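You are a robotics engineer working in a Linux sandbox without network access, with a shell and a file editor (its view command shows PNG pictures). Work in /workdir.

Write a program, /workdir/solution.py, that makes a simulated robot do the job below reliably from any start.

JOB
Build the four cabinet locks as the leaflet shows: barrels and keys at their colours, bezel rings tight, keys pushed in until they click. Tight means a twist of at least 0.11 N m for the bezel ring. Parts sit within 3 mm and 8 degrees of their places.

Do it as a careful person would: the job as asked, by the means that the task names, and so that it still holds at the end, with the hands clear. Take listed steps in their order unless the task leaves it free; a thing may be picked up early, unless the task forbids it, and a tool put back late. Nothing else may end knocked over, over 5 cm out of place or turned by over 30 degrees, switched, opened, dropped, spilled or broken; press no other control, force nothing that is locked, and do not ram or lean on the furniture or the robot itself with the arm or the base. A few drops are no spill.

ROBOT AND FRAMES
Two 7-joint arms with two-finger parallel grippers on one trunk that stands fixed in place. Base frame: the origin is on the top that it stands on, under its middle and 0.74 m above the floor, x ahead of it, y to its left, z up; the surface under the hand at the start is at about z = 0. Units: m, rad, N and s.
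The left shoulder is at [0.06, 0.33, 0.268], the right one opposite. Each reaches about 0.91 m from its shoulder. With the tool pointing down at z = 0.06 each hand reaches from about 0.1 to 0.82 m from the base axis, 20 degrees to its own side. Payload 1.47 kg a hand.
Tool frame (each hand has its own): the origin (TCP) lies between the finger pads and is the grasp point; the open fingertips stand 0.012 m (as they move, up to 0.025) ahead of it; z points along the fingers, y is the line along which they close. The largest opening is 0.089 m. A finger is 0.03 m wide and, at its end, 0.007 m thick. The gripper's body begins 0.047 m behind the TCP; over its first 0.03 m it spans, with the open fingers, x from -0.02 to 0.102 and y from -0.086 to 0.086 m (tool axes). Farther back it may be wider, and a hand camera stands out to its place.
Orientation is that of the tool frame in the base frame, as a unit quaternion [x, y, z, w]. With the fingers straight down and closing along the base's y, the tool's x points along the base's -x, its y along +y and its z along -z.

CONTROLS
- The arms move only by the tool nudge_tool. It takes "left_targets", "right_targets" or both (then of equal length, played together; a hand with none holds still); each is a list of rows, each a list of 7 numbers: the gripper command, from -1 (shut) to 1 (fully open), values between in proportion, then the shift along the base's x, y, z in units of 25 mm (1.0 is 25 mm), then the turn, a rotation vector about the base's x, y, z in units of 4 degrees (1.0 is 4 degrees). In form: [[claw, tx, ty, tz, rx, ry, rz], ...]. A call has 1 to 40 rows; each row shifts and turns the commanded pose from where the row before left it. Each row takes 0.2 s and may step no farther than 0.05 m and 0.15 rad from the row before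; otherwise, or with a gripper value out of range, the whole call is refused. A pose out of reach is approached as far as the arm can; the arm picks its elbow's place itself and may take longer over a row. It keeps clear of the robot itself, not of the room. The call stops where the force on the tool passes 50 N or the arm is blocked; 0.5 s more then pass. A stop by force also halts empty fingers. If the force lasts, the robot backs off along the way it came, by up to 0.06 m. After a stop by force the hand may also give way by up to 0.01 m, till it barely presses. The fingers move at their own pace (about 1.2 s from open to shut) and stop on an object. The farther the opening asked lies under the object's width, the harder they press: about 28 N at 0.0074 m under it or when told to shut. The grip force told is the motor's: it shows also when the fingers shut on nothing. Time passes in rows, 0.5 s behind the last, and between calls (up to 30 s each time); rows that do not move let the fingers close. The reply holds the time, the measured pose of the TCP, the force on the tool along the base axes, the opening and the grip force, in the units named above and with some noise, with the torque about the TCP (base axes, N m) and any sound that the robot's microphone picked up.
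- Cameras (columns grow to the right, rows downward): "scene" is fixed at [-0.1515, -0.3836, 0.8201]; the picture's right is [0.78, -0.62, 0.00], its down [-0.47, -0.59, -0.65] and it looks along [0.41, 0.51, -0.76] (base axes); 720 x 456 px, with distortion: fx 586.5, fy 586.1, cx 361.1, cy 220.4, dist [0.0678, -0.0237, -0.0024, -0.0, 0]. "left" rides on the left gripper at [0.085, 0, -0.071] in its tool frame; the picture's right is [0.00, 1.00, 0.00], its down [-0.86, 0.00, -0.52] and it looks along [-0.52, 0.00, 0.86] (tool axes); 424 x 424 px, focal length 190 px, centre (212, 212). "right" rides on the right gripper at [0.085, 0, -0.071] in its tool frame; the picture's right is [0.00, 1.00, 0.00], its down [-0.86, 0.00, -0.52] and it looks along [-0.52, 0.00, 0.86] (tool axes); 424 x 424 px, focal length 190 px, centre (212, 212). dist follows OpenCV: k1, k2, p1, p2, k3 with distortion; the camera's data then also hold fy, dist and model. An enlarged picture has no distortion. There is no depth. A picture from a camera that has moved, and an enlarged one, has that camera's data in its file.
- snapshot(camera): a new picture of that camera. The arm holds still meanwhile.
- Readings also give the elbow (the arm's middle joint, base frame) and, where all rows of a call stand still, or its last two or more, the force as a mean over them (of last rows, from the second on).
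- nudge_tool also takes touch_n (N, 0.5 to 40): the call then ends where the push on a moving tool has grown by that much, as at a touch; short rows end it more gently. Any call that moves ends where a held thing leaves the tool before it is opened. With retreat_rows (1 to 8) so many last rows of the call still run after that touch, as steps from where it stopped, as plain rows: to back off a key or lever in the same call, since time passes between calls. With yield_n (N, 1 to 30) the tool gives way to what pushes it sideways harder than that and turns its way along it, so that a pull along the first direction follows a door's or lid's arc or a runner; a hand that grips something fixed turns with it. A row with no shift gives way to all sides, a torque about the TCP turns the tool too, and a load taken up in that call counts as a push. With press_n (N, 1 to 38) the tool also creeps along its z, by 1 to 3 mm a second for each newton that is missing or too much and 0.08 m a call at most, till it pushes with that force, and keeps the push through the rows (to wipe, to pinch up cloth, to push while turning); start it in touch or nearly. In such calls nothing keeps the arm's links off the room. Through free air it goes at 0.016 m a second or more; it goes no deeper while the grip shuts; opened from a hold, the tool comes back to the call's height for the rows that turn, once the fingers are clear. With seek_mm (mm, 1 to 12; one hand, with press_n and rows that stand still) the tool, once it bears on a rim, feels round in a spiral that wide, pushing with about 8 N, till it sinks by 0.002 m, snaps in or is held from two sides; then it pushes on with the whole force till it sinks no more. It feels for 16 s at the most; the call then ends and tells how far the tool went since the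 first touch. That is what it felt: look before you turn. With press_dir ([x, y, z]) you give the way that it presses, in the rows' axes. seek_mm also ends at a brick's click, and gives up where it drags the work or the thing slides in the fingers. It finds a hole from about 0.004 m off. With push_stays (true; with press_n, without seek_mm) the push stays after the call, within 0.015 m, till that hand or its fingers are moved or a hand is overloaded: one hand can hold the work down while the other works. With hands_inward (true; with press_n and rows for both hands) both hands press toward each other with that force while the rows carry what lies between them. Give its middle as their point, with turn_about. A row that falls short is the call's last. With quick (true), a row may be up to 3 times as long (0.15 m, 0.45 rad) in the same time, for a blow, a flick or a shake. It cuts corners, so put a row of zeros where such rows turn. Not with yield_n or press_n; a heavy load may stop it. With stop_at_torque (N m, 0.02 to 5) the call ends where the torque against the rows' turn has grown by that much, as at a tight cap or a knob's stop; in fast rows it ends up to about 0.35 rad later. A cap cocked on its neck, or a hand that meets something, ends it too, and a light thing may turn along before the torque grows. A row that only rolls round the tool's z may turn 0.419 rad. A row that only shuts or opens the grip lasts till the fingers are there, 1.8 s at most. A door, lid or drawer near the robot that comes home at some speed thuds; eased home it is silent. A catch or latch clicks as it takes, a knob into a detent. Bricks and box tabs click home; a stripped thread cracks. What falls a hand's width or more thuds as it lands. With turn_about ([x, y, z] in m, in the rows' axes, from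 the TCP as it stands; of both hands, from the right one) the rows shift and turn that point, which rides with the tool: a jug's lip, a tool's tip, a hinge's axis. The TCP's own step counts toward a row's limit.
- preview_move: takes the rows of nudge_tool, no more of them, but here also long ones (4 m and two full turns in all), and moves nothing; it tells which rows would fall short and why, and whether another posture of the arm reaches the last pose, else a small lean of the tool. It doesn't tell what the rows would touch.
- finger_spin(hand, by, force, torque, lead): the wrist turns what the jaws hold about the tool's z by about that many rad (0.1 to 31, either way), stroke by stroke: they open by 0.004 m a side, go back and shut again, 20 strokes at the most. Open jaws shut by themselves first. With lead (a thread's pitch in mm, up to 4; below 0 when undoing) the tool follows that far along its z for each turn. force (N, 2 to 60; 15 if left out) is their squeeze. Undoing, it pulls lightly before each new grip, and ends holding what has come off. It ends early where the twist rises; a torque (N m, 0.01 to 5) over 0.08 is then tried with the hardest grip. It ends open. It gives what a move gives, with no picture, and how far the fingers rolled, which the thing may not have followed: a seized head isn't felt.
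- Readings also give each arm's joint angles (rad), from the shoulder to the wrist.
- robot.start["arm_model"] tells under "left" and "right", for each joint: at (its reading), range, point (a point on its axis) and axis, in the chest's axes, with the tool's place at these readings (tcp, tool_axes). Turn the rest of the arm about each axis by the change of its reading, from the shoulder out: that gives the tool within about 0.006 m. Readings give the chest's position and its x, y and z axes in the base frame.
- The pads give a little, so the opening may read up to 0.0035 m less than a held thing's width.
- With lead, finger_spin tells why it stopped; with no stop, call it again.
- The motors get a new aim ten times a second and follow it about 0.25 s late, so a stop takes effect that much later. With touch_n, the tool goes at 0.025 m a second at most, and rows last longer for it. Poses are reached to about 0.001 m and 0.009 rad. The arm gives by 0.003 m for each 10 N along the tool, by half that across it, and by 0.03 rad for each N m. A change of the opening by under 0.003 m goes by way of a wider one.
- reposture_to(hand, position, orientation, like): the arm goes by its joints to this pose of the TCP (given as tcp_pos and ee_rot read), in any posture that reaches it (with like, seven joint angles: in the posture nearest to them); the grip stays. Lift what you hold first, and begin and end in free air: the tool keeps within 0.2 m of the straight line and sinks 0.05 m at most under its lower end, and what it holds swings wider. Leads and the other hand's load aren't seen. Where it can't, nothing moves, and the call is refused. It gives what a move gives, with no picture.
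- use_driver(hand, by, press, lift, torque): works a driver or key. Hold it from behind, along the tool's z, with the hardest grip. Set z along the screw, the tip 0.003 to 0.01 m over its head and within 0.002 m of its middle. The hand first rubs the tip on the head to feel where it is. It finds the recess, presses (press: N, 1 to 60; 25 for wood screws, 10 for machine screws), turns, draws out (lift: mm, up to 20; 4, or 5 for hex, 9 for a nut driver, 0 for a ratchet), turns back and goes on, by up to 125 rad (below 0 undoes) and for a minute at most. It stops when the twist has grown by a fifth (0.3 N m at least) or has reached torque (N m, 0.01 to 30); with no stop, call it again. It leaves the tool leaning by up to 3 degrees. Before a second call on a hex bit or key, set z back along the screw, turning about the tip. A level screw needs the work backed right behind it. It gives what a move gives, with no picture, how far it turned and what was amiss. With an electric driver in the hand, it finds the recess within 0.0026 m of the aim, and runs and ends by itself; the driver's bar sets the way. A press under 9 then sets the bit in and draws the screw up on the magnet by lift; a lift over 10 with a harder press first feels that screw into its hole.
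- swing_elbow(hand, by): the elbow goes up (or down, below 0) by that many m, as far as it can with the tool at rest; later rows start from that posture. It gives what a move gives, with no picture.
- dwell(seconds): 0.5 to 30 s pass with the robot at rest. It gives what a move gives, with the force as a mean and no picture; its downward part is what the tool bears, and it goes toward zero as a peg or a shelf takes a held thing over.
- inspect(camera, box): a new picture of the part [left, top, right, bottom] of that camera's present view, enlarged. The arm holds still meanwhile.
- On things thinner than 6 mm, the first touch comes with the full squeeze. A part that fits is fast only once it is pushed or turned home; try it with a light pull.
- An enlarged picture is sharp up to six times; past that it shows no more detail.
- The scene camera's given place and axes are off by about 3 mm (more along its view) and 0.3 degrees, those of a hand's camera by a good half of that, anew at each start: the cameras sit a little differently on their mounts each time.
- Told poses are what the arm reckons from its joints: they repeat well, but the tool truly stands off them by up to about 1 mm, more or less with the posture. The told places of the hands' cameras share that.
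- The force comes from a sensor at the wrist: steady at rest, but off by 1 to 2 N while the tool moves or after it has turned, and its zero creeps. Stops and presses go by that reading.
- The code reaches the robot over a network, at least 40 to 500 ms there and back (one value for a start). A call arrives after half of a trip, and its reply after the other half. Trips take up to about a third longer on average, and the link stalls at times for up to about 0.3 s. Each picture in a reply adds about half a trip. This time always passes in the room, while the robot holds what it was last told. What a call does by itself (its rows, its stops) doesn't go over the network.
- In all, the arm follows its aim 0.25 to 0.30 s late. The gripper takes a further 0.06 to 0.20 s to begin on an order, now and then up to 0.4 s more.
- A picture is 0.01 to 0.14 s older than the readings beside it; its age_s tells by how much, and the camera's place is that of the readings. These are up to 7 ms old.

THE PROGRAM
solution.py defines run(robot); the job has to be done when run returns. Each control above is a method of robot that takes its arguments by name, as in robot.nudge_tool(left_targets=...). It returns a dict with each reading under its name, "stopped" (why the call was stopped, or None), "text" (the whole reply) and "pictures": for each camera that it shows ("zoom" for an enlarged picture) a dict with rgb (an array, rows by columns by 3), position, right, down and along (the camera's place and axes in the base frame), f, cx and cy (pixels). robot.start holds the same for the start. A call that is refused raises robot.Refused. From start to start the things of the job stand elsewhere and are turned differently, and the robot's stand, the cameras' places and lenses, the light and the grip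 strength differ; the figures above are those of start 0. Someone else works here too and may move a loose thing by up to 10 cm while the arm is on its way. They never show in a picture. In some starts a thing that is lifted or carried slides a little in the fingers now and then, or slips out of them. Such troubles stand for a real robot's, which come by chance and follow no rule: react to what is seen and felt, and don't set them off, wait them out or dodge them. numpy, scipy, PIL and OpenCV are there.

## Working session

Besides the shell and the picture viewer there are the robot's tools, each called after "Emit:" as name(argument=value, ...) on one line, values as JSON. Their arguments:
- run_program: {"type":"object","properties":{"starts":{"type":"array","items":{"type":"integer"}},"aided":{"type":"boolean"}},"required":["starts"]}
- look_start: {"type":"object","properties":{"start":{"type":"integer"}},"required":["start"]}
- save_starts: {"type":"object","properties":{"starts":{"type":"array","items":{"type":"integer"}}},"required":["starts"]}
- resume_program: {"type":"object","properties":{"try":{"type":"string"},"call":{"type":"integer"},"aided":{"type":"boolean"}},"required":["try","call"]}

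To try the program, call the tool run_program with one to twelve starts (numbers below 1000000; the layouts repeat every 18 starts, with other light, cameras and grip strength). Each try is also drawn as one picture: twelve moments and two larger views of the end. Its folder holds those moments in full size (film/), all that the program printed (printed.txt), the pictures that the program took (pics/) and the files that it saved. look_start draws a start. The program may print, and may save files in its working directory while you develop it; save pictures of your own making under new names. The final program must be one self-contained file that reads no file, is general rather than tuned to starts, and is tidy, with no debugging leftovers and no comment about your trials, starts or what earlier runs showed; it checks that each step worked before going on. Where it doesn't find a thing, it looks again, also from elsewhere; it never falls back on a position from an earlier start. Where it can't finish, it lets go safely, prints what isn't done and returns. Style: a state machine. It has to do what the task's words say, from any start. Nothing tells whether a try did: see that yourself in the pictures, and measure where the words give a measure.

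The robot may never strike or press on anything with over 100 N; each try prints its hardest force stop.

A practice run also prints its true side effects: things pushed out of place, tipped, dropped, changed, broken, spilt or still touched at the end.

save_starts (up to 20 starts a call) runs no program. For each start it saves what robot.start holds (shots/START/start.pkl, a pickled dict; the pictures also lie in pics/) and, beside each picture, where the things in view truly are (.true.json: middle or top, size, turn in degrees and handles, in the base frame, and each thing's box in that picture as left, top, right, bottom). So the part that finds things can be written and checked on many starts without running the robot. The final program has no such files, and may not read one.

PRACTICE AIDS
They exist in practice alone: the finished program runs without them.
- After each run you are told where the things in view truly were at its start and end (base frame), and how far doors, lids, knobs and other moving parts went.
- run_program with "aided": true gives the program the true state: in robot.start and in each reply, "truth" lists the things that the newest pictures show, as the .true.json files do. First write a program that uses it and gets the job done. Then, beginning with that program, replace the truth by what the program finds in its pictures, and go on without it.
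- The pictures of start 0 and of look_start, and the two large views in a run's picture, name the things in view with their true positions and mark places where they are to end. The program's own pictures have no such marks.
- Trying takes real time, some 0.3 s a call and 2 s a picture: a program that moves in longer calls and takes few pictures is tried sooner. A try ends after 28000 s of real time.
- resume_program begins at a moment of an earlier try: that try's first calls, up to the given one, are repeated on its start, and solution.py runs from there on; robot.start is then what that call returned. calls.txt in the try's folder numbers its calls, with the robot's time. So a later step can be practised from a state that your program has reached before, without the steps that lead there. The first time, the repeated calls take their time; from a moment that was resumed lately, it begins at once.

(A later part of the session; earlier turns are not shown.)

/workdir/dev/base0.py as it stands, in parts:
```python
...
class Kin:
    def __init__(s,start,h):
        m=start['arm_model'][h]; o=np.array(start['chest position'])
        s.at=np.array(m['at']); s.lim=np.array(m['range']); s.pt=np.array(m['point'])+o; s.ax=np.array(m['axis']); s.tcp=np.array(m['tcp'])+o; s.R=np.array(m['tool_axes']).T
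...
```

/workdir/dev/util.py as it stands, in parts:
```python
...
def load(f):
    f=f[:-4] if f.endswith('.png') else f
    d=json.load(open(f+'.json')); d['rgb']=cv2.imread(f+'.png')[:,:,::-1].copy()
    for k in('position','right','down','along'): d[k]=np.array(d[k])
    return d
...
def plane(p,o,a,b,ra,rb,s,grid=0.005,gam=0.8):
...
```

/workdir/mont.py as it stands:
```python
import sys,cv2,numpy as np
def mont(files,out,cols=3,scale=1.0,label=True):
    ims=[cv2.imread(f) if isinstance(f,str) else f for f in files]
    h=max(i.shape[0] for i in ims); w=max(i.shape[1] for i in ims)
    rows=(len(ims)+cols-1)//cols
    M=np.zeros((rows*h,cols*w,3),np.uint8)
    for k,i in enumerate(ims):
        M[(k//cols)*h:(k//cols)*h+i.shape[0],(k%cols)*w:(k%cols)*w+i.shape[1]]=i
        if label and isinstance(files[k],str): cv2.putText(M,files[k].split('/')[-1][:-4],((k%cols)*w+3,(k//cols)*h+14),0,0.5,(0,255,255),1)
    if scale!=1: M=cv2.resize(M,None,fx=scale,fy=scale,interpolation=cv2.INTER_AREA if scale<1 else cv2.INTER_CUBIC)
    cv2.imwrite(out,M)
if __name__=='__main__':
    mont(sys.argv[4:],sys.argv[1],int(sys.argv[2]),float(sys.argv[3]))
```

View /workdir/pics/a.png

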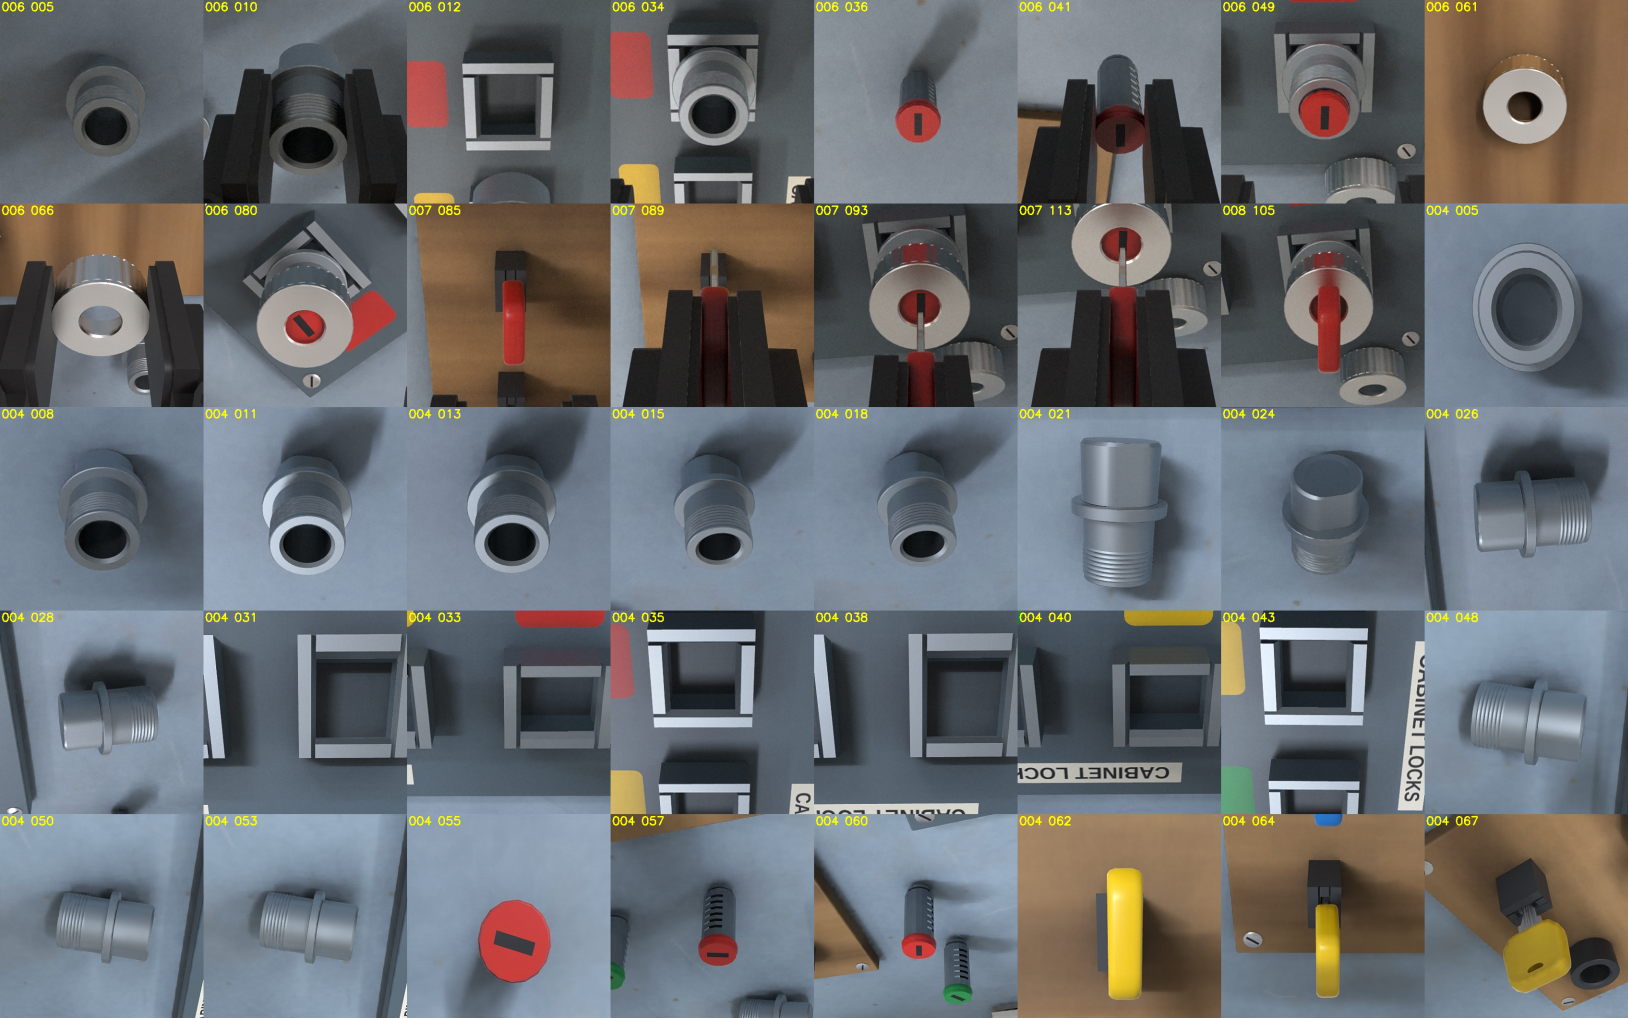

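```bash
cd /workdir && cat > /tmp/v.py <<'E'
import sys,pickle,glob; sys.path[:0]=['/workdir/dev','/workdir']
from mont import mont
import cv2,numpy as np
def crop(im,r=140,c=(212,212)):
    im=im[c[1]-r:c[1]+r,c[0]-r:c[0]+r]; im=cv2.resize(im,(520,520),interpolation=cv2.INTER_CUBIC); return np.clip(255*(im/im.max())**0.75,0,255).astype(np.uint8)
L=[]
for n,tag in ((22,'green barrel'),(30,'blue barrel')):
    t,l,s=pickle.load(open(f'runs/009_start{n}/log.pkl','rb'))
    L+=[crop(e[3]['rgb'][:,:,::-1],120) for e in l if e[0]==tag]; print([x for x in t if x['name']==tag])
L.append(crop(cv2.imread('runs/004_start2/pics/021_zoom.png'),190))
L.append(crop(cv2.imread('runs/004_start2/pics/067_zoom.png'),160,(212,230)))
mont(L,'pics/a.png',3)
E
python3 /tmp/v.py
```

```text
[{'name': 'green barrel', 'centre': [0.467, -0.23, 0.007], 'size': [0.014, 0.015, 0.034], 'yaw': -74.0, 'tilt': 88, 'foot_top_z': [-0.002, 0.016]}]
[{'name': 'blue barrel', 'centre': [0.318, -0.152, 0.007], 'size': [0.014, 0.015, 0.034], 'yaw': 0.0, 'tilt': 88, 'foot_top_z': [-0.001, 0.015]}]
```

View /workdir/pics/a.png

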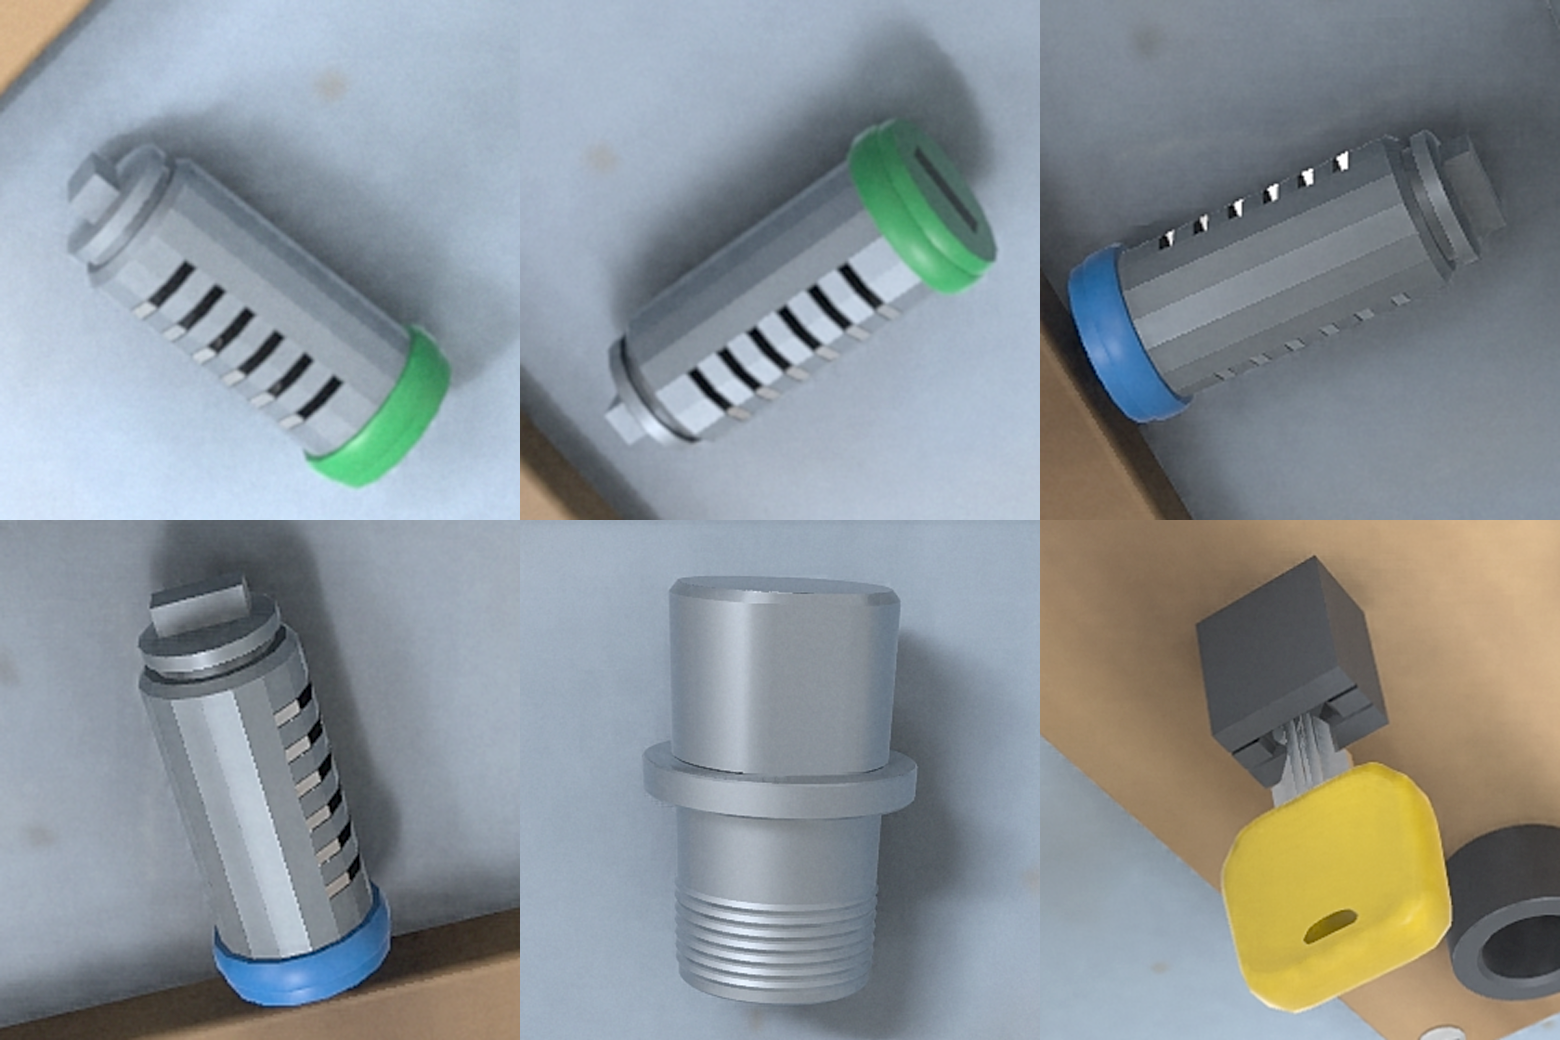

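```bash
mkdir -p /workdir/src && cd /workdir && cat > src/10_geometry.py <<'E'
"""Builds four cabinet locks: housings, then barrels, bezel rings and keys.

Parts are found and measured by fitting their outlines to the pictures of the hand cameras.
Every move is checked against a model of the arms and a height map of the bench.
The job itself is the state machine in class Job.  Lengths are in m, angles in degrees,
and a pose is a 4 x 4 matrix.
"""
import itertools

import cv2
import numpy as np
from scipy.spatial.transform import Rotation

MM = 0.001
X, Y, Z = np.eye(3)
HANDS = ("left", "right")
inv, norm = np.linalg.inv, np.linalg.norm


# ---------------------------------------------------------------------------- geometry

def unit(v):
    return v / (norm(v, axis=-1, keepdims=True) + 1e-12)


def shift(vector):
    pose = np.eye(4)
    pose[:3, 3] = vector
    return pose


def turn(axis, degrees):
    pose = np.eye(4)
    pose[:3, :3] = cv2.Rodrigues(np.radians(degrees) * np.asarray(axis, float))[0]
    return pose


def at(pose):
    return pose[..., :3, 3]


def moved_to(pose, point):
    return shift(point - at(pose)) @ pose


def turned_about(pose, point, axis, degrees):
    return shift(point) @ turn(axis, degrees) @ shift(-point) @ pose


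def carry(pose, points):
    return points @ pose[:3, :3].T + at(pose)


def nudged(pose, step):
    """The pose after a shift step[:3] and a turn step[3:] (rad) about its own origin."""
    return moved_to(turn(step[3:], np.degrees(1)) @ pose, at(pose) + step[:3])


def step_between(first, second):
    spin = Rotation.from_matrix(second[:3, :3] @ first[:3, :3].T).as_rotvec()
    return np.r_[at(second) - at(first), spin]


def angle(a, b):
    return np.degrees(np.arccos(np.clip(np.sum(unit(a) * unit(b), axis=-1), -1, 1)))


def heading(vector):
    return np.degrees(np.arctan2(vector[1], vector[0]))


def half_turn(degrees):
    """The angle brought into -90..90, for things that look the same after half a turn."""
    return (degrees + 90) % 180 - 90


def tilt(pose):
    return angle(pose[:3, 2], Z)


def pointed(pose, direction):
    """The pose turned the shortest way until its z points along the direction."""
    axis = unit(np.cross(pose[:3, 2], direction) + 1e-9 * pose[:3, 1])
    return turned_about(pose, at(pose), axis, angle(pose[:3, 2], direction))


def resampled(loop, spacing):
    """Evenly spaced points on a closed polyline, and its direction at each."""
    sides = np.roll(loop, -1, axis=0) - loop
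    ends = np.cumsum(norm(sides, axis=1))
    count = max(4, int(ends[-1] / spacing))
    along = (np.arange(count) + 0.5) * ends[-1] / count
    side = np.searchsorted(ends, along)
    direction = unit(sides[side])
    return loop[side] + sides[side] - direction * (ends[side] - along)[:, None], direction


def circle(radius):
    angles = np.radians(np.arange(0, 360, 7.5))
    return radius * np.c_[np.cos(angles), np.sin(angles)]


def oblong(width, depth, corner=0.0, middle=(0, 0)):
    angles = np.radians(np.arange(7.5, 360, 15) if corner else np.arange(45, 360, 90))
    out = np.c_[np.cos(angles), np.sin(angles)]
    return np.sign(out) * [width / 2 - corner, depth / 2 - corner] + corner * out + middle


def raised(outline, height):
    return np.c_[outline, np.full(len(outline), height)]


E
cat > src/20_shapes.py <<'E'
# ---------------------------------------------------------------------------- shapes

class Shape:
    """The edges by which a thing is known.  It is given in mm, z up from its foot.

    An edge sample is a row: point, direction, weight, and 1 where its left side is dark.
    """

    def __init__(self, origin=0.0, spacing=1.2):
        self.origin, self.spacing = origin, spacing * MM
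        self.solids, self.lumps = [], []
        self.edges, self.faces, self.owner = np.zeros((0, 8)), np.zeros((0, 2, 3)), np.zeros(0)

    def _loop(self, outline, height, weight, facing, rim, dark=0):
        if not weight:
            return
        points, along = resampled(raised(outline, height - self.origin) * MM, self.spacing)
        ones = np.ones(len(points))
        face = np.outer(ones, facing * Z)
        self.edges = np.r_[self.edges, np.c_[points, along, weight * ones, dark * ones]]
        self.faces = np.r_[self.faces, np.stack([face, np.cross(along, Z) if rim else face], 1)]
        self.owner = np.r_[self.owner, (len(self.solids) - 1) * ones]

    def prism(self, outline, low, high, weights):
        """A convex outline swept along z; weights are for its lower rim, sides and upper rim."""
        low_z, high_z = (low - self.origin) * MM, (high - self.origin) * MM
        outward = unit(circle(1)[::2])
        planes = np.r_[np.c_[raised(outward, 0), (outline @ outward.T).max(0) * MM],
                       [[0, 0, 1, high_z], [0, 0, -1, -low_z]]]
        self.solids.append((outline * MM, low_z, high_z, weights[1], planes))
        self._loop(outline, low, weights[0], -1, True)
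        self._loop(outline, high, weights[2], 1, True)
        return self

    def mark(self, outline, height, weight, dark=0, facing=1):
        """A line on an end face of the last prism."""
        self._loop(outline, height, weight, facing, False, dark)
        return self

    def lump(self, points, weight):
        """A rounded convex piece, of which only the contour shows."""
        self.lumps.append(((points - self.origin * Z) * MM, weight))
        return self

    def outline(self, pose, eye):
        """The edge samples seen from the eye, in the base frame."""
        eye = (eye - at(pose)) @ pose[:3, :3]
        sight = unit(eye - self.edges[:, :3])
        shown = (np.einsum("nfk,nk->nf", self.faces, sight) > 0.1).any(1)
        rows, owners = [self.edges[shown]], [self.owner[shown]]
        for index, (outline, low, high, weight, _) in enumerate(self.solids):
            sides = np.roll(outline, -1, axis=0) - outline
            to_eye = eye[:2] - outline
            front = sides[:, 1] * to_eye[:, 0] > sides[:, 0] * to_eye[:, 1]
            heights = np.arange(low + self.spacing / 2, high, self.spacing)
            for x, y in outline[(front != np.roll(front, 1)) & (weight > 0)]:
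                rows.append(np.array([[x, y, z, 0, 0, 1, weight, 0] for z in heights]))
                owners.append(np.full(len(heights), index))
        across = unit(np.cross(eye, [0.36, 0.48, 0.8]))
        screen = np.c_[across, np.cross(unit(eye), across)]
        for cloud, weight in self.lumps:
            flat = cloud @ screen / ((eye - cloud) @ unit(eye))[:, None]
            hull = cv2.convexHull(flat.astype(np.float32), returnPoints=False)[:, 0]
            points, along = resampled(cloud[hull], self.spacing)
            rows.append(np.c_[points, along, np.tile([weight, 0], (len(points), 1))])
            owners.append(np.full(len(points), -1))
        rows, owners = np.concatenate(rows), np.concatenate(owners)
        free = np.ones(len(rows), bool)
        for index, solid in enumerate(self.solids):
            free &= (owners == index) | ~behind(rows[:, :3], eye, solid[4])
        rows = rows[free]
        return np.c_[carry(pose, rows[:, :3]), rows[:, 3:6] @ pose[:3, :3].T, rows[:, 6:]]


def behind(points, eye, planes):
    """Which points a convex solid (rows of outward normal and offset) hides from the eye."""
    slack = planes[:, 3] - 0.05 * MM - points @ planes[:, :3].T
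    rate = (eye - points) @ planes[:, :3].T + 1e-12
    crossing = slack / rate
    return np.where(rate < 0, crossing, 0).max(1) < np.where(rate > 0, crossing, 1).min(1)


def housing_shape(foot, foot_weight):
    return (Shape(17.5).prism(foot, 0.8, 15, (foot_weight, foot_weight, 0))
            .prism(circle(14), 15, 18, (0.7, 0.7, 1))
            .prism(circle(10.5), 18, 34.7, (0.3, 0.7, 1))
            .mark(circle(7.8), 35, 0.7).mark(circle(6.8), 34, 2, dark=1))


def slab(outline, thickness, edge=0.0):
    """Points of a flat piece that stands in the y-z plane and has rounded edges."""
    outward = unit(np.roll(outline, -1, axis=0) - np.roll(outline, 1, axis=0))[:, ::-1] * [1, -1]
    layers = [np.c_[np.full(len(outline), np.sign(a) * (thickness / 2 - edge) + edge * np.sin(a)),
                    outline - outward * edge * (1 - np.cos(a))]
              for a in np.radians([-80, -45, -10, 10, 45, 80])]
    return np.concatenate(layers)


FOOT = np.clip(circle(11), [-9.5, -11], [9.5, 11])
HOUSING = housing_shape(circle(10.6), 0.25)
HOUSING_FOOT = (Shape(17.5, 0.7).prism(FOOT, 0.8, 15, (1, 1, 0))
                .prism(circle(14), 15, 18, (0, 0, 0)))
BARREL = (Shape(17, 0.8).prism(circle(6.5), 5, 30, (0.3, 0.6, 0))
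          .prism(circle(7.2), 30, 33.7, (1, 1, 1)))
SLOT = Shape(17, 0.5).mark(oblong(7.8, 2.4), 34, 1, dark=1)
RING = (Shape(6.5).prism(circle(14.2), 0, 13, (0.25, 0.25, 1)).mark(circle(5.8), 13, 1.5)
        .mark(circle(11), 0, 1, facing=-1))
BOW_POINTS = slab(oblong(24, 22, 6, (0, 40)), 6, 1.5)[:, [1, 0, 2]]
BLADE_POINTS = slab(oblong(7, 29, 0, (0, 14.5)), 2)[:, [1, 0, 2]]
BOW = Shape(40).lump(BOW_POINTS, 1)
KEY = Shape(40).lump(BOW_POINTS, 1).lump(BLADE_POINTS, 0.7)
CUP = Shape(7).prism(circle(11), 0, 14, (1, 1, 0.7)).mark(circle(7.7), 14, 0.5)
NEST = (Shape().prism(oblong(30, 33.3), -12, 0, (0, 0, 1)).mark(oblong(22.6, 26.2), 0, 0.5)
        .mark(oblong(19.6, 23.2), -1.5, 0.5))


E
cat > src/30_vision.py <<'E'
# ---------------------------------------------------------------------------- pictures

class View:
    """A picture, its camera's pose (x right, y down, z along) and its brightness slopes."""

    def __init__(self, rgb, camera, focal, centre, screens=()):
        self.rgb, self.camera, self.focal, self.centre = rgb, camera, focal, np.array(centre)
        self.screens = screens
        self.size = np.array(rgb.shape[1::-1])
        self.logs = cv2.GaussianBlur(np.log(rgb.astype(np.float32) + 15), (0, 0), 0.8)
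        self.slopes = [cv2.Scharr(self.logs, cv2.CV_32F, *order, scale=1 / 32)
                       for order in ((1, 0), (0, 1))]
        self.faint = 0.004 + 2 * float(np.median(np.hypot(*self.slopes)))
        self._fields = None

    @property
    def eye(self):
        return at(self.camera)

    def project(self, points):
        local = (points - self.eye) @ self.camera[:3, :3]
        return self.centre - 0.5 + self.focal * local[..., :2] / np.maximum(local[..., 2:], 1e-3)

    def on_level(self, pixels, height):
        """Where the rays through the pixels meet a level plane."""
        flat = (np.atleast_2d(pixels) + 0.5 - self.centre) / self.focal
        rays = raised(flat, 1) @ self.camera[:3, :3].T
        return self.eye + rays * (height - self.eye[2]) / rays[:, 2:]

    def grain(self, point):
        """The size of a pixel at that point."""
        return (point - self.eye) @ self.camera[:3, 2] / self.focal

    def shows(self, points, border=2):
        pixels = self.project(points)
        shown = ((pixels > border) & (pixels < self.size - 1 - border)).all(-1)
        for planes in self.screens:
            shown &= ~behind(points.reshape(-1, 3), self.eye, planes).reshape(shown.shape)
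        return shown

    def coarse(self, point, grain):
        """The same view, reduced until a pixel at the point is about that large."""
        size = np.round(self.size * self.grain(point) / grain).astype(int)
        if size[0] > 0.8 * self.size[0]:
            return self
        scale = size[0] / self.size[0]
        rgb = cv2.resize(self.rgb.astype(np.float32), tuple(size), interpolation=cv2.INTER_AREA)
        return View(rgb, self.camera, self.focal * scale, self.centre * scale, self.screens)

    def tones(self, points):
        """The logarithms of red, green and blue at the points."""
        return sample(self.logs, self.project(points))

    def edges(self, shape, pose):
        """The shape's visible samples: points, pixels, normals, weights, dark sides."""
        rows = shape.outline(pose, self.eye)
        rows = rows[self.shows(rows[:, :3])]
        pixels = self.project(rows[:, :3])
        along = self.project(rows[:, :3] + 0.1 * MM * rows[:, 3:6]) - pixels
        length = norm(along, axis=1) * self.grain(at(pose)) / (0.1 * MM)
        weights = rows[:, 6] * np.minimum(length, 1) * shape.spacing / MM
        return rows[:, :3], pixels, unit(along)[:, ::-1] * [-1, 1], weights, rows[:, 7] > 0

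    def strength(self, pixels, normals, dark, offsets):
        """How strong an edge runs across each normal, at each offset along it."""
        spots = pixels[:, None] + normals[:, None] * offsets[:, None]
        du, dv = (sample(slope, spots) for slope in self.slopes)
        nu, nv = normals[:, :1, None], normals[:, 1:, None]
        return edge_strength(du * nu + dv * nv, dv * nu - du * nv, dark[:, None])

    def fields(self):
        """Per pixel, 0..1 for an edge in each of 16 directions: any edge, and dark to light."""
        if self._fields is None:
            du, dv = self.slopes
            peak = cv2.dilate(np.sqrt((du * du + dv * dv).mean(2)), np.ones((5, 5), np.uint8))
            scale = 0.5 * peak + 0.5 * np.sqrt((du * du + dv * dv).mean(2)) + self.faint
            self._fields = [[np.pad(edge_strength(du * c + dv * s, dv * c - du * s, dark) / scale, PAD)
                             for c, s in circle(1)[::3].tolist()] for dark in (False, True)]
        return self._fields


PAD = 80


def sample(image, pixels):
    grid = pixels.reshape(-1, pixels.shape[-2], 2).astype(np.float32)
    values = cv2.remap(image, grid, None, cv2.INTER_LINEAR, borderMode=cv2.BORDER_REPLICATE)
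    return values.reshape(pixels.shape[:-1] + image.shape[2:])


def edge_strength(across, along, dark):
    strength = np.sqrt((across ** 2).mean(-1)) - 0.8 * np.sqrt((along ** 2).mean(-1))
    return np.where(dark & (across.mean(-1) < 0), 0, np.maximum(strength, 0))


def match(view, shape, pose, reach):
    """Pairs the shape's samples with the picture's edges within reach.

    Gives the points, the directions across their edges, the gaps in those directions,
    the samples' weights and how clear (0..1) the edge found for each is.
    """
    points, pixels, normals, weights, dark = view.edges(shape, pose)
    if len(points) == 0:
        return points, points, weights, weights, weights
    grain = view.grain(at(pose))
    span = max(reach / grain, 1.5)
    offsets = np.linspace(-span, span, 2 * int(np.ceil(span / 0.7)) + 1)
    strength = view.strength(pixels, normals, dark, offsets)
    before, here, after = strength[:, :-2], strength[:, 1:-1], strength[:, 2:]
    clarity = np.where((here >= before) & (here > after), here ** 2 / (here ** 2 + view.faint ** 2), 0)
    best = (clarity * here ** 0.25 * np.exp(-1.5 * (offsets[1:-1] / span) ** 2)).argmax(1)
    before, here, after, clarity = (a[np.arange(len(best)), best] for a in (before, here, after, clarity))
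    fraction = np.clip((after - before) / (2 * (2 * here - before - after) + 1e-9), -0.5, 0.5)
    gaps = offsets[best + 1] + fraction * (offsets[1] - offsets[0])
    flat = (pixels + 0.5 - view.centre) / view.focal
    across = np.c_[normals, -(normals * flat).sum(1)] @ view.camera[:3, :3].T
    return points, across, gaps * view.grain(points), weights, clarity


def support(views, shape, pose):
    """The share (0..1) of the shape's outline that the pictures bear out."""
    shares = []
    for view in views:
        slack = max(0.3 * MM, 0.8 * view.grain(at(pose)))
        _, _, gaps, weights, clarity = match(view, shape, pose, 2.5 * slack)
        shares.append((weights * clarity) @ np.exp(-0.5 * (gaps / slack) ** 2) / (weights.sum() + 3))
    return float(np.mean(shares))


def pull(view, shape, pose, reach):
    """Normal equations for the step that lays the shape on the picture's edges."""
    points, across, gaps, weights, clarity = match(view, shape, pose, reach)
    noise = max(0.3 * reach, 0.6 * view.grain(at(pose)))
    weights = weights * clarity / (1 + (gaps / noise) ** 2) / (2.5 * noise) ** 2
    rows = np.c_[across, np.cross(points - at(pose), across)]
    return rows.T @ (rows * weights[:, None]), rows.T @ (weights * gaps)


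def doubt(millimetres, degrees, axes=np.eye(3)):
    """How firmly a fit keeps to its first guess, from its spread along and about three axes."""
    spread = np.r_[np.array(millimetres) * MM, np.radians(degrees)]
    both = np.kron(np.eye(2), axes)
    return both @ np.diag(spread ** -2.0) @ both.T


def fit(views, shape, guess, firmness, reaches=(2, 1.4, 1, 0.7, 0.5, 0.5), start=None):
    """The pose near the guess at which the shape's outline lies on the pictures' edges."""
    pose = guess if start is None else start
    for reach in reaches:
        pulls = [pull(view, shape, pose, reach * MM) for view in views]
        matrix = firmness + sum(p[0] for p in pulls)
        vector = firmness @ step_between(pose, guess) + sum(p[1] for p in pulls)
        pose = nudged(pose, np.linalg.solve(matrix, vector))
    return pose


def slide(view, shape, pose, reach):
    """Slides the outline over the picture; gives the best (score, pose) within reach."""
    _, pixels, normals, weights, dark = view.edges(shape, pose)
    span = min(int(reach / view.grain(at(pose))) + 1, PAD)
    fields = view.fields()
    sector = np.round(np.arctan2(normals[:, 1], normals[:, 0]) * 8 / np.pi).astype(int) % 16
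    corners = np.round(pixels).astype(int) + PAD - span
    total = np.zeros((2 * span + 1, 2 * span + 1), np.float32)
    for (u, v), k, weight, d in zip(corners.tolist(), sector.tolist(), weights.tolist(), dark.tolist()):
        total += weight * fields[d][k][v:v + 2 * span + 1, u:u + 2 * span + 1]
    v, u = np.unravel_index(total.argmax(), total.shape)
    pixel = view.project(at(pose)) + [u - span, v - span]
    return total[v, u] / (weights.sum() + 3), moved_to(pose, view.on_level(pixel, pose[2, 3])[0])


E
cat > dev/lib.py <<'E'
import sys,glob,pickle,time,json
sys.path[:0]=['/workdir/dev','/workdir']
for _f in sorted(glob.glob('/workdir/src/[0-8]*.py')): exec(compile(open(_f).read(),_f,'exec'))
from mont import mont
np.set_printoptions(precision=4,suppress=True,linewidth=200)
def mkview(p,mount=np.eye(4)):
    c=np.eye(4); c[:3]=np.array([p[k] for k in('right','down','along','position')]).T
    return View(p['rgb'],c@mount,p['f'],(p['cx'],p['cy']))
def loadpic(f):
    f=f[:-4] if f.endswith('.png') else f
    d=json.load(open(f+'.json')); d['rgb']=cv2.imread(f+'.png')[:,:,::-1].copy(); return d
def draw(view,items,centre=None,size=0.06,out=420,text=''):
    """items: (shape,pose)"""
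    if centre is None: c=view.size/2-.5; half=view.size[0]/2
    else: c=view.project(centre); half=size/2/view.grain(centre)
    s=out/2/half; M=np.array([[s,0,out/2-s*c[0]],[0,s,out/2-s*c[1]]])
    im=cv2.warpAffine(view.rgb[:,:,::-1].astype(np.float32),M,(out,out),flags=cv2.INTER_CUBIC).clip(0,255)
    im=(255*(im/max(im.max(),1))**.75).astype(np.uint8).copy()
    for k,(sh,po) in enumerate(items):
        for u in view.edges(sh,po)[1]:
            u=M@[*u,1]; cv2.circle(im,(int(u[0]*16),int(u[1]*16)),12,[(0,0,255),(0,255,0),(255,0,255),(0,255,255)][k%4],-1,cv2.LINE_AA,4)
    cv2.putText(im,text,(3,14),0,.5,(0,255,255)); return im
E
cat > /tmp/t.py <<'E'
exec(open('/workdir/dev/lib.py').read())
ims=[]
for n in (20,22,25,27,30):
    truth,log,st=pickle.load(open(f'runs/009_start{n}/log.pkl','rb'))
    groups={}
    for tag,h,pose,p in log:
        if tag in('survey','plate') or 'leaf' in tag: continue
        v=mkview(p); t=min([t for t in truth if t['name']==tag],key=lambda t:norm(v.project(np.array(t['centre']))-212))
        groups.setdefault(id(t),(t,[]))[1].append(v)
    for t,vs in groups.values():
        P=np.array(t['centre']); sh=HOUSING if 'hous' in t['name'] else BARREL if 'barrel' in t['name'] else RING if 'ring' in t['name'] else BOW
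        if sh is BOW: P[2]=0.048
        t0=time.time()
        c=vs[0].coarse(P,0.55*MM)
        poses=[shift(P)] if t['tilt']<30 else [shift(P)@turn(Z,a)@turn(Y,b) for a in range(0,360,15) for b in (75,90,102)]
        s,po=max((slide(c,sh,p,0.012) for p in poses),key=lambda a:a[0]); t1=time.time()
        f=doubt((5,5,3),(8,8,8)) if sh is not BOW else doubt((5,5,1),(1,1,2))
        po=fit([v.coarse(P,.55*MM) for v in vs],sh,po,f,(3,2.5,2,1.5)); po=fit(vs,sh,po,f)
        print(n,t['name'],len(vs),'slide %.2f'%s,'sup %.2f'%support(vs,sh,po),((at(po)-P)*1000).round(1),'tilt %.1f'%tilt(po),t['tilt'],'t %.2f %.2f'%(t1-t0,time.time()-t1),'faint %.3f'%vs[0].faint)
        ims.append(draw(vs[0],[(sh,po)],at(po),0.05,380,f"{n} {t['name']}"))
mont(ims[:12],'pics/a.png',4); mont(ims[12:],'pics/b.png',4)
E
python3 /tmp/t.py
```

```text
20 yellow barrel 1 slide 0.55 sup 0.79 [-0.2 -0.8 -1.1] tilt 0.5 0 t 0.06 0.02 faint 0.016
20 lock housing 2 slide 0.35 sup 0.49 [-1.2 -1.1 -0.1] tilt 89.9 100 t 0.15 0.05 faint 0.012
20 yellow key 1 slide 0.56 sup 0.69 [-1.1 -0.8  0.2] tilt 1.1 1 t 0.04 0.02 faint 0.013
20 lock housing 2 slide 0.57 sup 0.72 [-1.2  0.1 -0.2] tilt 0.4 0 t 0.05 0.06 faint 0.013
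22 lock housing 2 slide 0.53 sup 0.54 [ 2.1 -0.5  1.9] tilt 0.5 0 t 0.06 0.04 faint 0.013
22 red barrel 1 slide 0.62 sup 0.84 [ 2.1 -2.7 -3.7] tilt 3.2 0 t 0.04 0.02 faint 0.013
22 green barrel 2 slide 0.41 sup 0.43 [ 2.2 -2.8 -2.8] tilt 85.3 88 t 0.12 0.03 faint 0.014
22 blue barrel 1 slide 0.56 sup 0.78 [ 1.7 -2.7 -2.7] tilt 0.9 0 t 0.04 0.02 faint 0.019
22 lock housing 2 slide 0.52 sup 0.50 [1.6 0.7 1.1] tilt 0.5 0 t 0.04 0.05 faint 0.020
22 bezel ring 1 slide 0.69 sup 0.91 [0.6 0.4 2. ] tilt 1.0 0 t 0.05 0.02 faint 0.025
22 bezel ring 1 slide 0.71 sup 0.90 [1.1 0.3 2. ] tilt 0.9 0 t 0.05 0.02 faint 0.025
25 lock housing 2 slide 0.58 sup 0.55 [-3.2 -0.1  0.1] tilt 0.7 0 t 0.06 0.06 faint 0.011
25 red barrel 1 slide 0.59 sup 0.83 [-1.   0.4 -2.8] tilt 4.7 0 t 0.05 0.02 faint 0.013
25 lock housing 2 slide 0.53 sup 0.57 [-2.4 -0.  -0.2] tilt 0.7 0 t 0.05 0.05 faint 0.015
25 bezel ring 1 slide 0.76 sup 0.90 [-1.6  0.9  0.2] tilt 0.6 0 t 0.05 0.02 faint 0.011
25 lock housing 2 slide 0.52 sup 0.62 [-1.2 -0.  -2.6] tilt 1.3 0 t 0.05 0.05 faint 0.011
27 lock housing 2 slide 0.38 sup 0.37 [-0.8 -3.   0. ] tilt 70.6 73 t 0.20 0.06 faint 0.018
27 lock housing 2 slide 0.56 sup 0.49 [-1.1 -2.7  0.3] tilt 1.1 0 t 0.05 0.06 faint 0.016
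27 lock housing 2 slide 0.58 sup 0.51 [-1.1 -3.3  0.5] tilt 1.3 0 t 0.05 0.06 faint 0.015
27 lock housing 2 slide 0.54 sup 0.52 [-1.8 -0.5  0.4] tilt 1.2 0 t 0.05 0.04 faint 0.011
30 lock housing 2 slide 0.56 sup 0.52 [-1.9 -1.9 -2.2] tilt 1.9 0 t 0.04 0.05 faint 0.015
30 lock housing 2 slide 0.55 sup 0.45 [-0.7 -3.  -2.1] tilt 2.0 0 t 0.04 0.05 faint 0.014
30 blue barrel 2 slide 0.40 sup 0.38 [ 1.5 -2.5  1. ] tilt 78.1 88 t 0.14 0.04 faint 0.017
30 red key 1 slide 0.59 sup 0.69 [-1.1 -0.9 -0.6] tilt 1.0 1 t 0.04 0.01 faint 0.016
30 blue key 1 slide 0.58 sup 0.66 [-1.4 -0.8 -0.5] tilt 0.9 1 t 0.04 0.01 faint 0.015
```

View /workdir/pics/a.png

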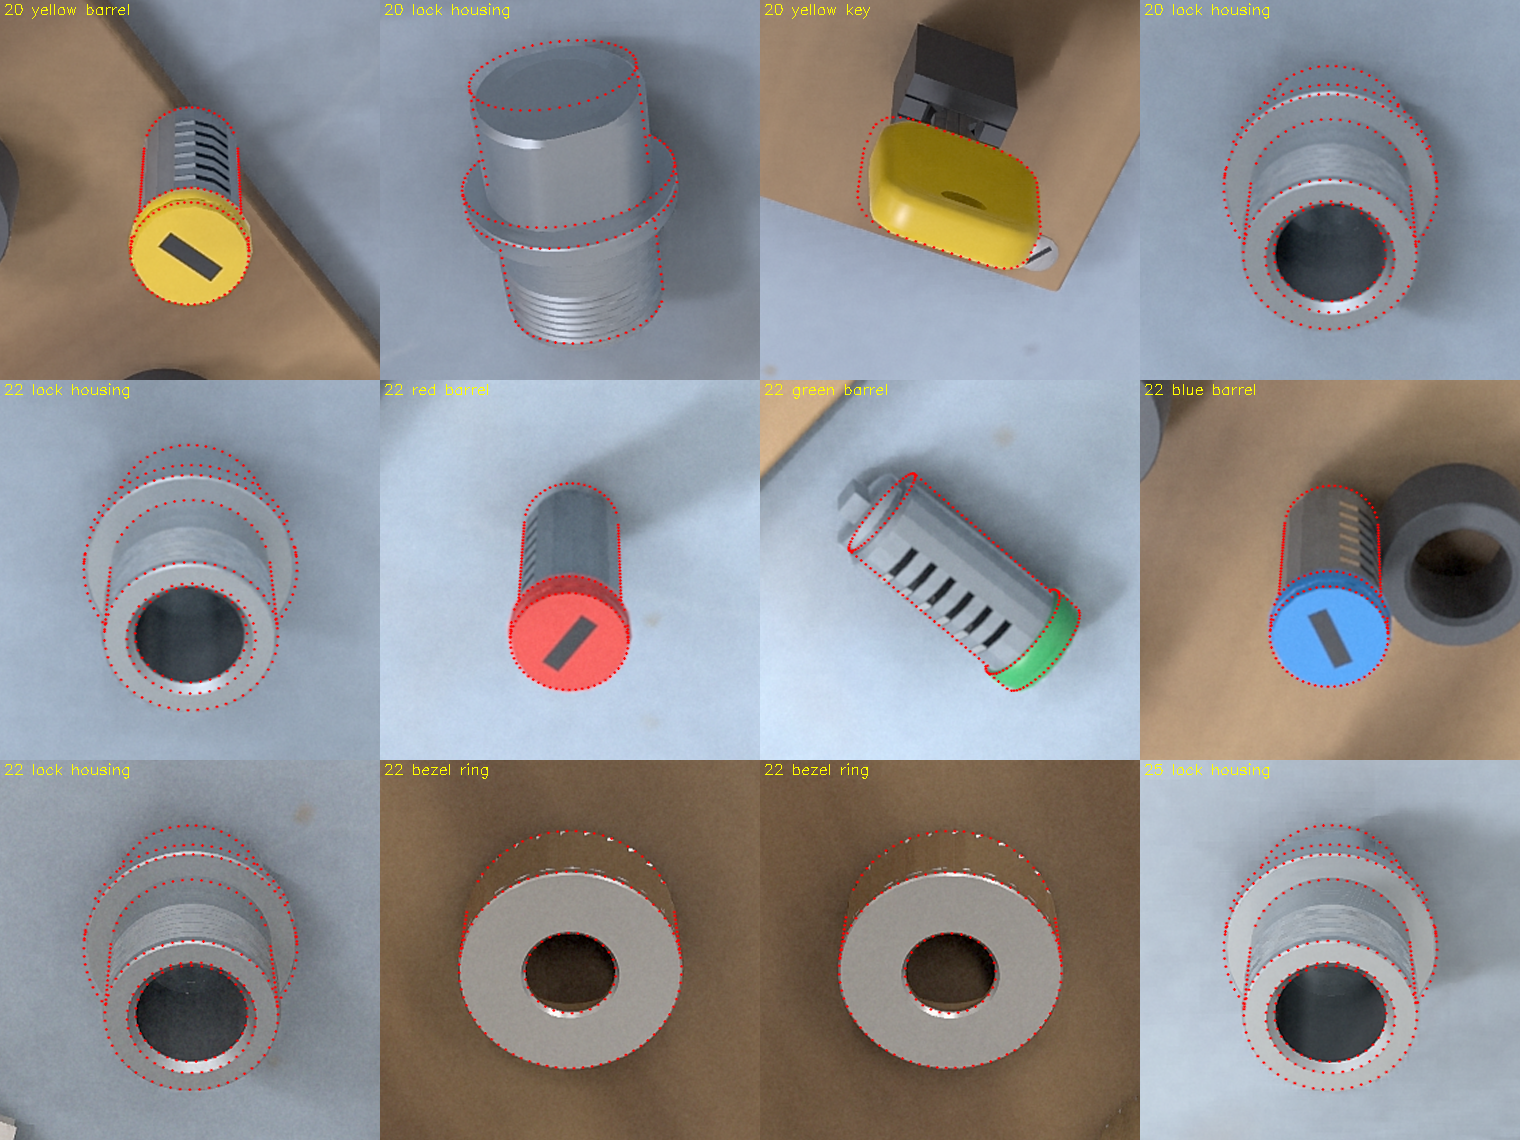

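```bash
cd /workdir && cat > /tmp/t.py <<'E'
exec(open('/workdir/dev/lib.py').read())
import util
NS=Shape()
for y in (-84,-28,28,84): NS.prism(oblong(30,33.3,0,(0,y)),10,22,(0,0,1)).mark(oblong(22.6,26.2,0,(0,y)),22,.5)
ims=[]
for n in (20,25,30):
    truth,log,st=pickle.load(open(f'runs/009_start{n}/log.pkl','rb'))
    g=[t for t in truth if t['name']=='green key'][0]['centre']; C=np.array([g[0]+0.051,g[1]+0.2645,0])
    print([t for t in truth if not any(k in t['name'] for k in('hous','barrel','ring','key'))])
    for k,(tag,h,pose,p) in enumerate([e for e in log if e[0]=='plate']):
        v=mkview(p); s,po=slide(v,NS,shift(C),0.01); po=fit([v],NS,po,doubt((5,5,3),(.2,.2,1)),(2,2,1.5,1,1,1))
        print(n,h,s,support([v],NS,po),step_between(shift(C),po)*1000)
        if k==0:
            im=util.plane(p,at(po)+[0,0,.01],-po[:3,1],-po[:3,0],(-.135,.135),(-.06,.06),0.00018,0.01); ims.append(im)
mont(ims[:2],'pics/a.png',1)
E
python3 /tmp/t.py
```

```text
[]
20 left 0.7036241866369626 0.8383040040924068 [-1.153   0.6396 -1.1396  0.0594 -1.1602  0.5021]
20 left 0.6892230331040747 0.8138396128370816 [-1.9174 -0.1734 -1.0867 -1.7897  0.7321  0.5951]
20 left 0.6785088686262342 0.7891793580683626 [-1.3473 -0.8273 -0.7156 -1.1309  1.9843  0.3183]
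[{'name': 'cabinet lock leaflet', 'centre': [0.593, -0.116, 0.133], 'size': [0.42, 0.193, 0.265], 'yaw': -93.0, 'tilt': 0, 'foot_top_z': [0.0, 0.265]}]
25 right 0.6171552310952274 0.843025030564394 [-1.4656 -0.6868 -2.0072 -0.3937 -0.2148 -7.2112]
25 right 0.6638101966461152 0.8502909615609482 [-0.4189  1.3125 -2.5756  1.8331  0.2748 -5.8029]
25 right 0.6823039386241974 0.8539063935370251 [ 2.      0.3493 -2.2331  1.4647  0.2794 -4.8885]
[]
30 left 0.7294247643410618 0.8974692207690557 [ 1.2506 -0.3497  0.617   1.5206 -0.7525 -1.793 ]
30 left 0.7285967729820119 0.8922910561902646 [-0.8456  0.579   0.6526  0.0867  0.3859 -2.4953]
30 left 0.6907938852570327 0.8977726929029322 [-2.0529 -1.6792  0.7825 -2.8509  1.3088 -3.1573]
```

View /workdir/pics/a.png

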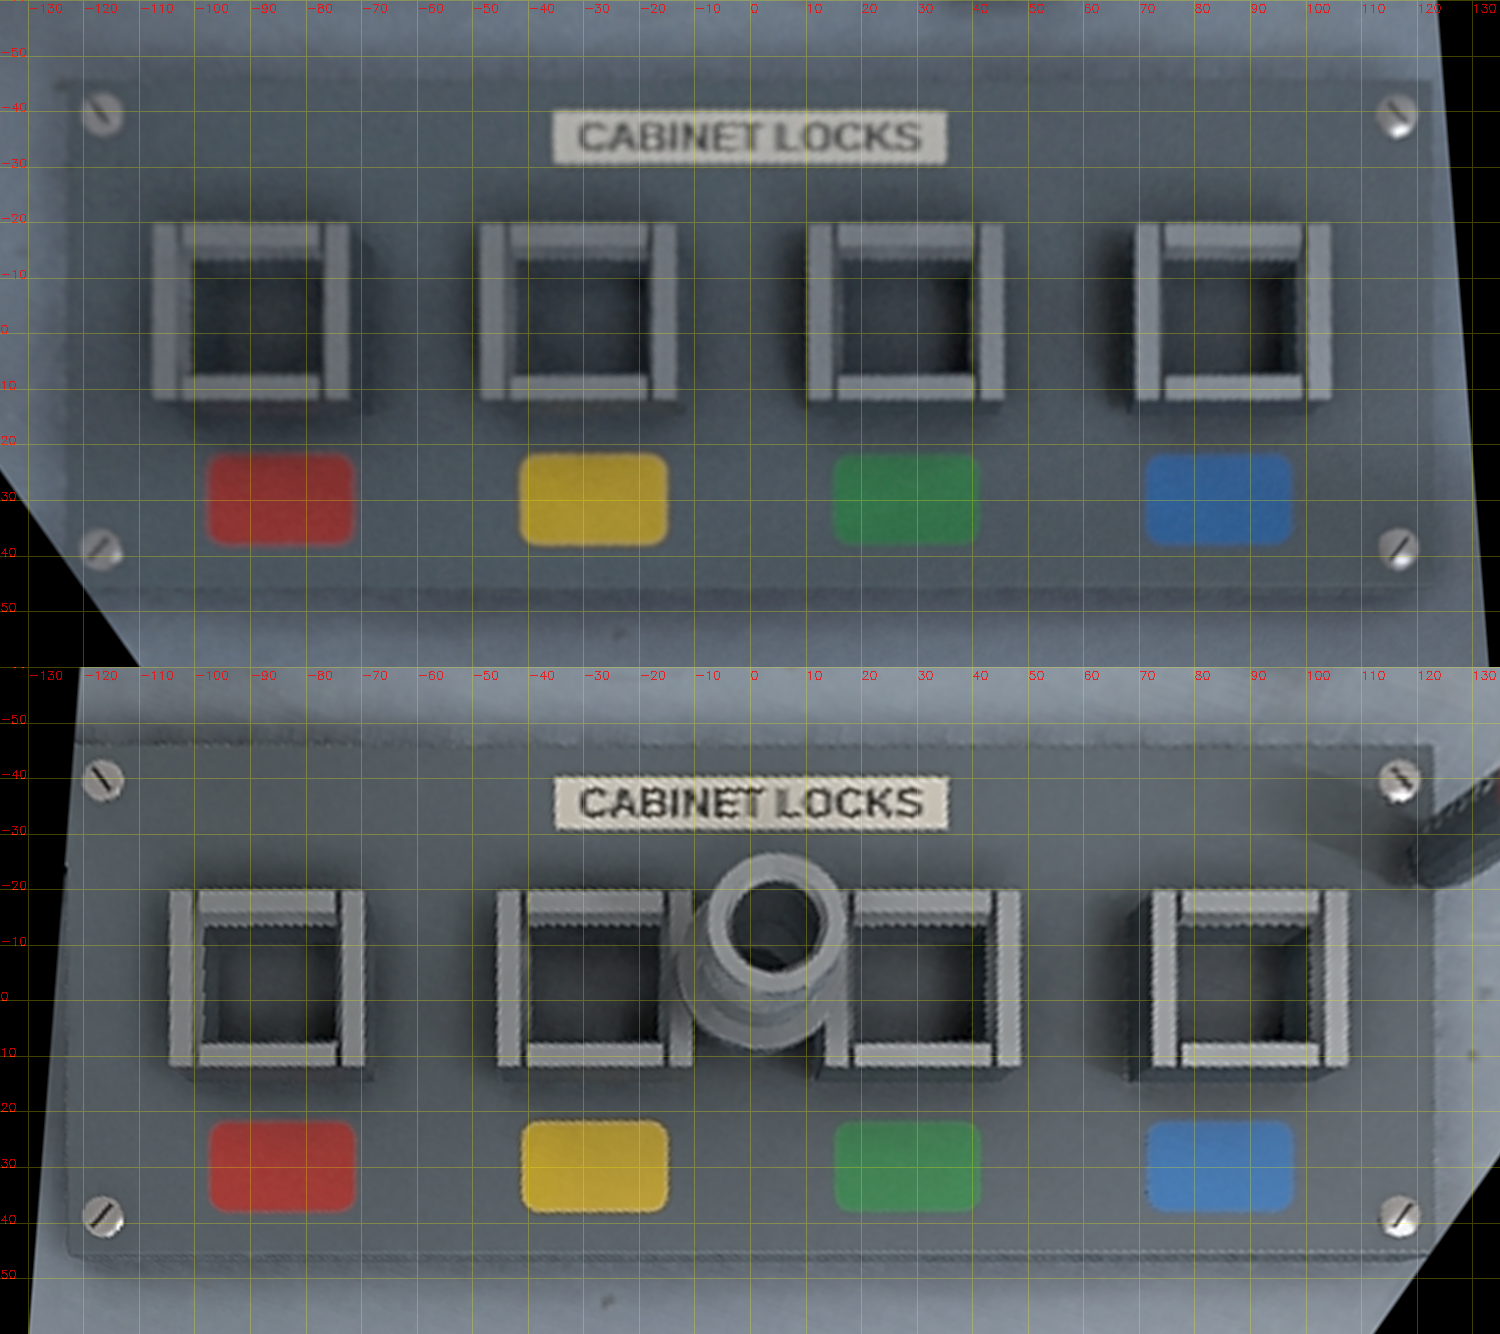

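```bash
cd /workdir && cat >> dev/lib.py <<'E'
def tune(make,params,cases,firm,rounds=3,step=0.15,fixed=()):
    """cases: list of [views,pose]; maximises support over dims"""
    def total(p,keep=False):
        sh=make(**p); s=[]
        for c in cases:
            po=fit(c[0],sh,c[2] if len(c)>2 else c[1],firm,(0.8,0.5),start=c[1]); s.append(support(c[0],sh,po))
            if keep: c[1]=po
        return np.mean(s)
    for r in range(rounds):
        for k in params:
            if k in fixed: continue
            d=np.array([-2,-1,0,1,2])*step; v=[total({**params,k:params[k]+x}) for x in d]
            a,b,_=np.polyfit(d,v,2); params[k]=round(float(params[k]+(np.clip(-b/2/a,d[0],d[-1]) if a<0 else d[np.argmax(v)])),2)
        print(round(total(params,True),3),params,flush=True)
    return params
E
cat > /tmp/t.py <<'E'
exec(open('/workdir/dev/lib.py').read())
def make(ox,oy,ix,iy,px,pw,pd,lx,lw,ld,top):
    s=Shape().prism(oblong(92,246),0,10,(0,0,0)).mark(oblong(lw,ld,0,(lx,0)),10.2,1)
    for y in (-84,-28,28,84): s.mark(oblong(pw,pd,3,(px,y)),10.2,1)
    for y in (-84,-28,28,84): s.prism(oblong(ox,oy,0,(0,y)),10,top,(0,0,1)).mark(oblong(ix,iy,0,(0,y)),top,.5)
    return s
P=dict(ox=29.6,oy=33.2,ix=21.6,iy=25.2,px=-30,pw=16,pd=26,lx=35.2,lw=9.6,ld=70.5,top=22)
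cases=[]
for n in (20,22,25,27,30):
    truth,log,st=pickle.load(open(f'runs/009_start{n}/log.pkl','rb'))
    g=[t for t in truth if t['name']=='green key'][0]['centre']; C=np.array([g[0]+0.051,g[1]+0.2645,0])
    for k,(tag,h,pose,p) in enumerate([e for e in log if e[0]=='plate']):
        v=mkview(p); sh=make(**P); s,po=slide(v,sh,shift(C),0.01); po=fit([v],sh,po,doubt((5,5,3),(.5,.5,1)),(2,2,1.5,1,1,1))
        cases.append([[v],po])
tune(make,P,cases,doubt((5,5,3),(.5,.5,1)),2,0.2)
E
time python3 /tmp/t.py
```

```text
0.907 {'ox': 30.0, 'oy': 33.45, 'ix': 22.0, 'iy': 25.35, 'px': -29.79, 'pw': 16.15, 'pd': 26.08, 'lx': 35.09, 'lw': 9.34, 'ld': 70.58, 'top': 21.6}
0.915 {'ox': 30.2, 'oy': 33.43, 'ix': 22.0, 'iy': 25.32, 'px': -29.9, 'pw': 16.18, 'pd': 26.08, 'lx': 35.04, 'lw': 9.35, 'ld': 70.52, 'top': 21.24}
real	0m33.206s
user	0m31.083s
sys	0m1.991s
```

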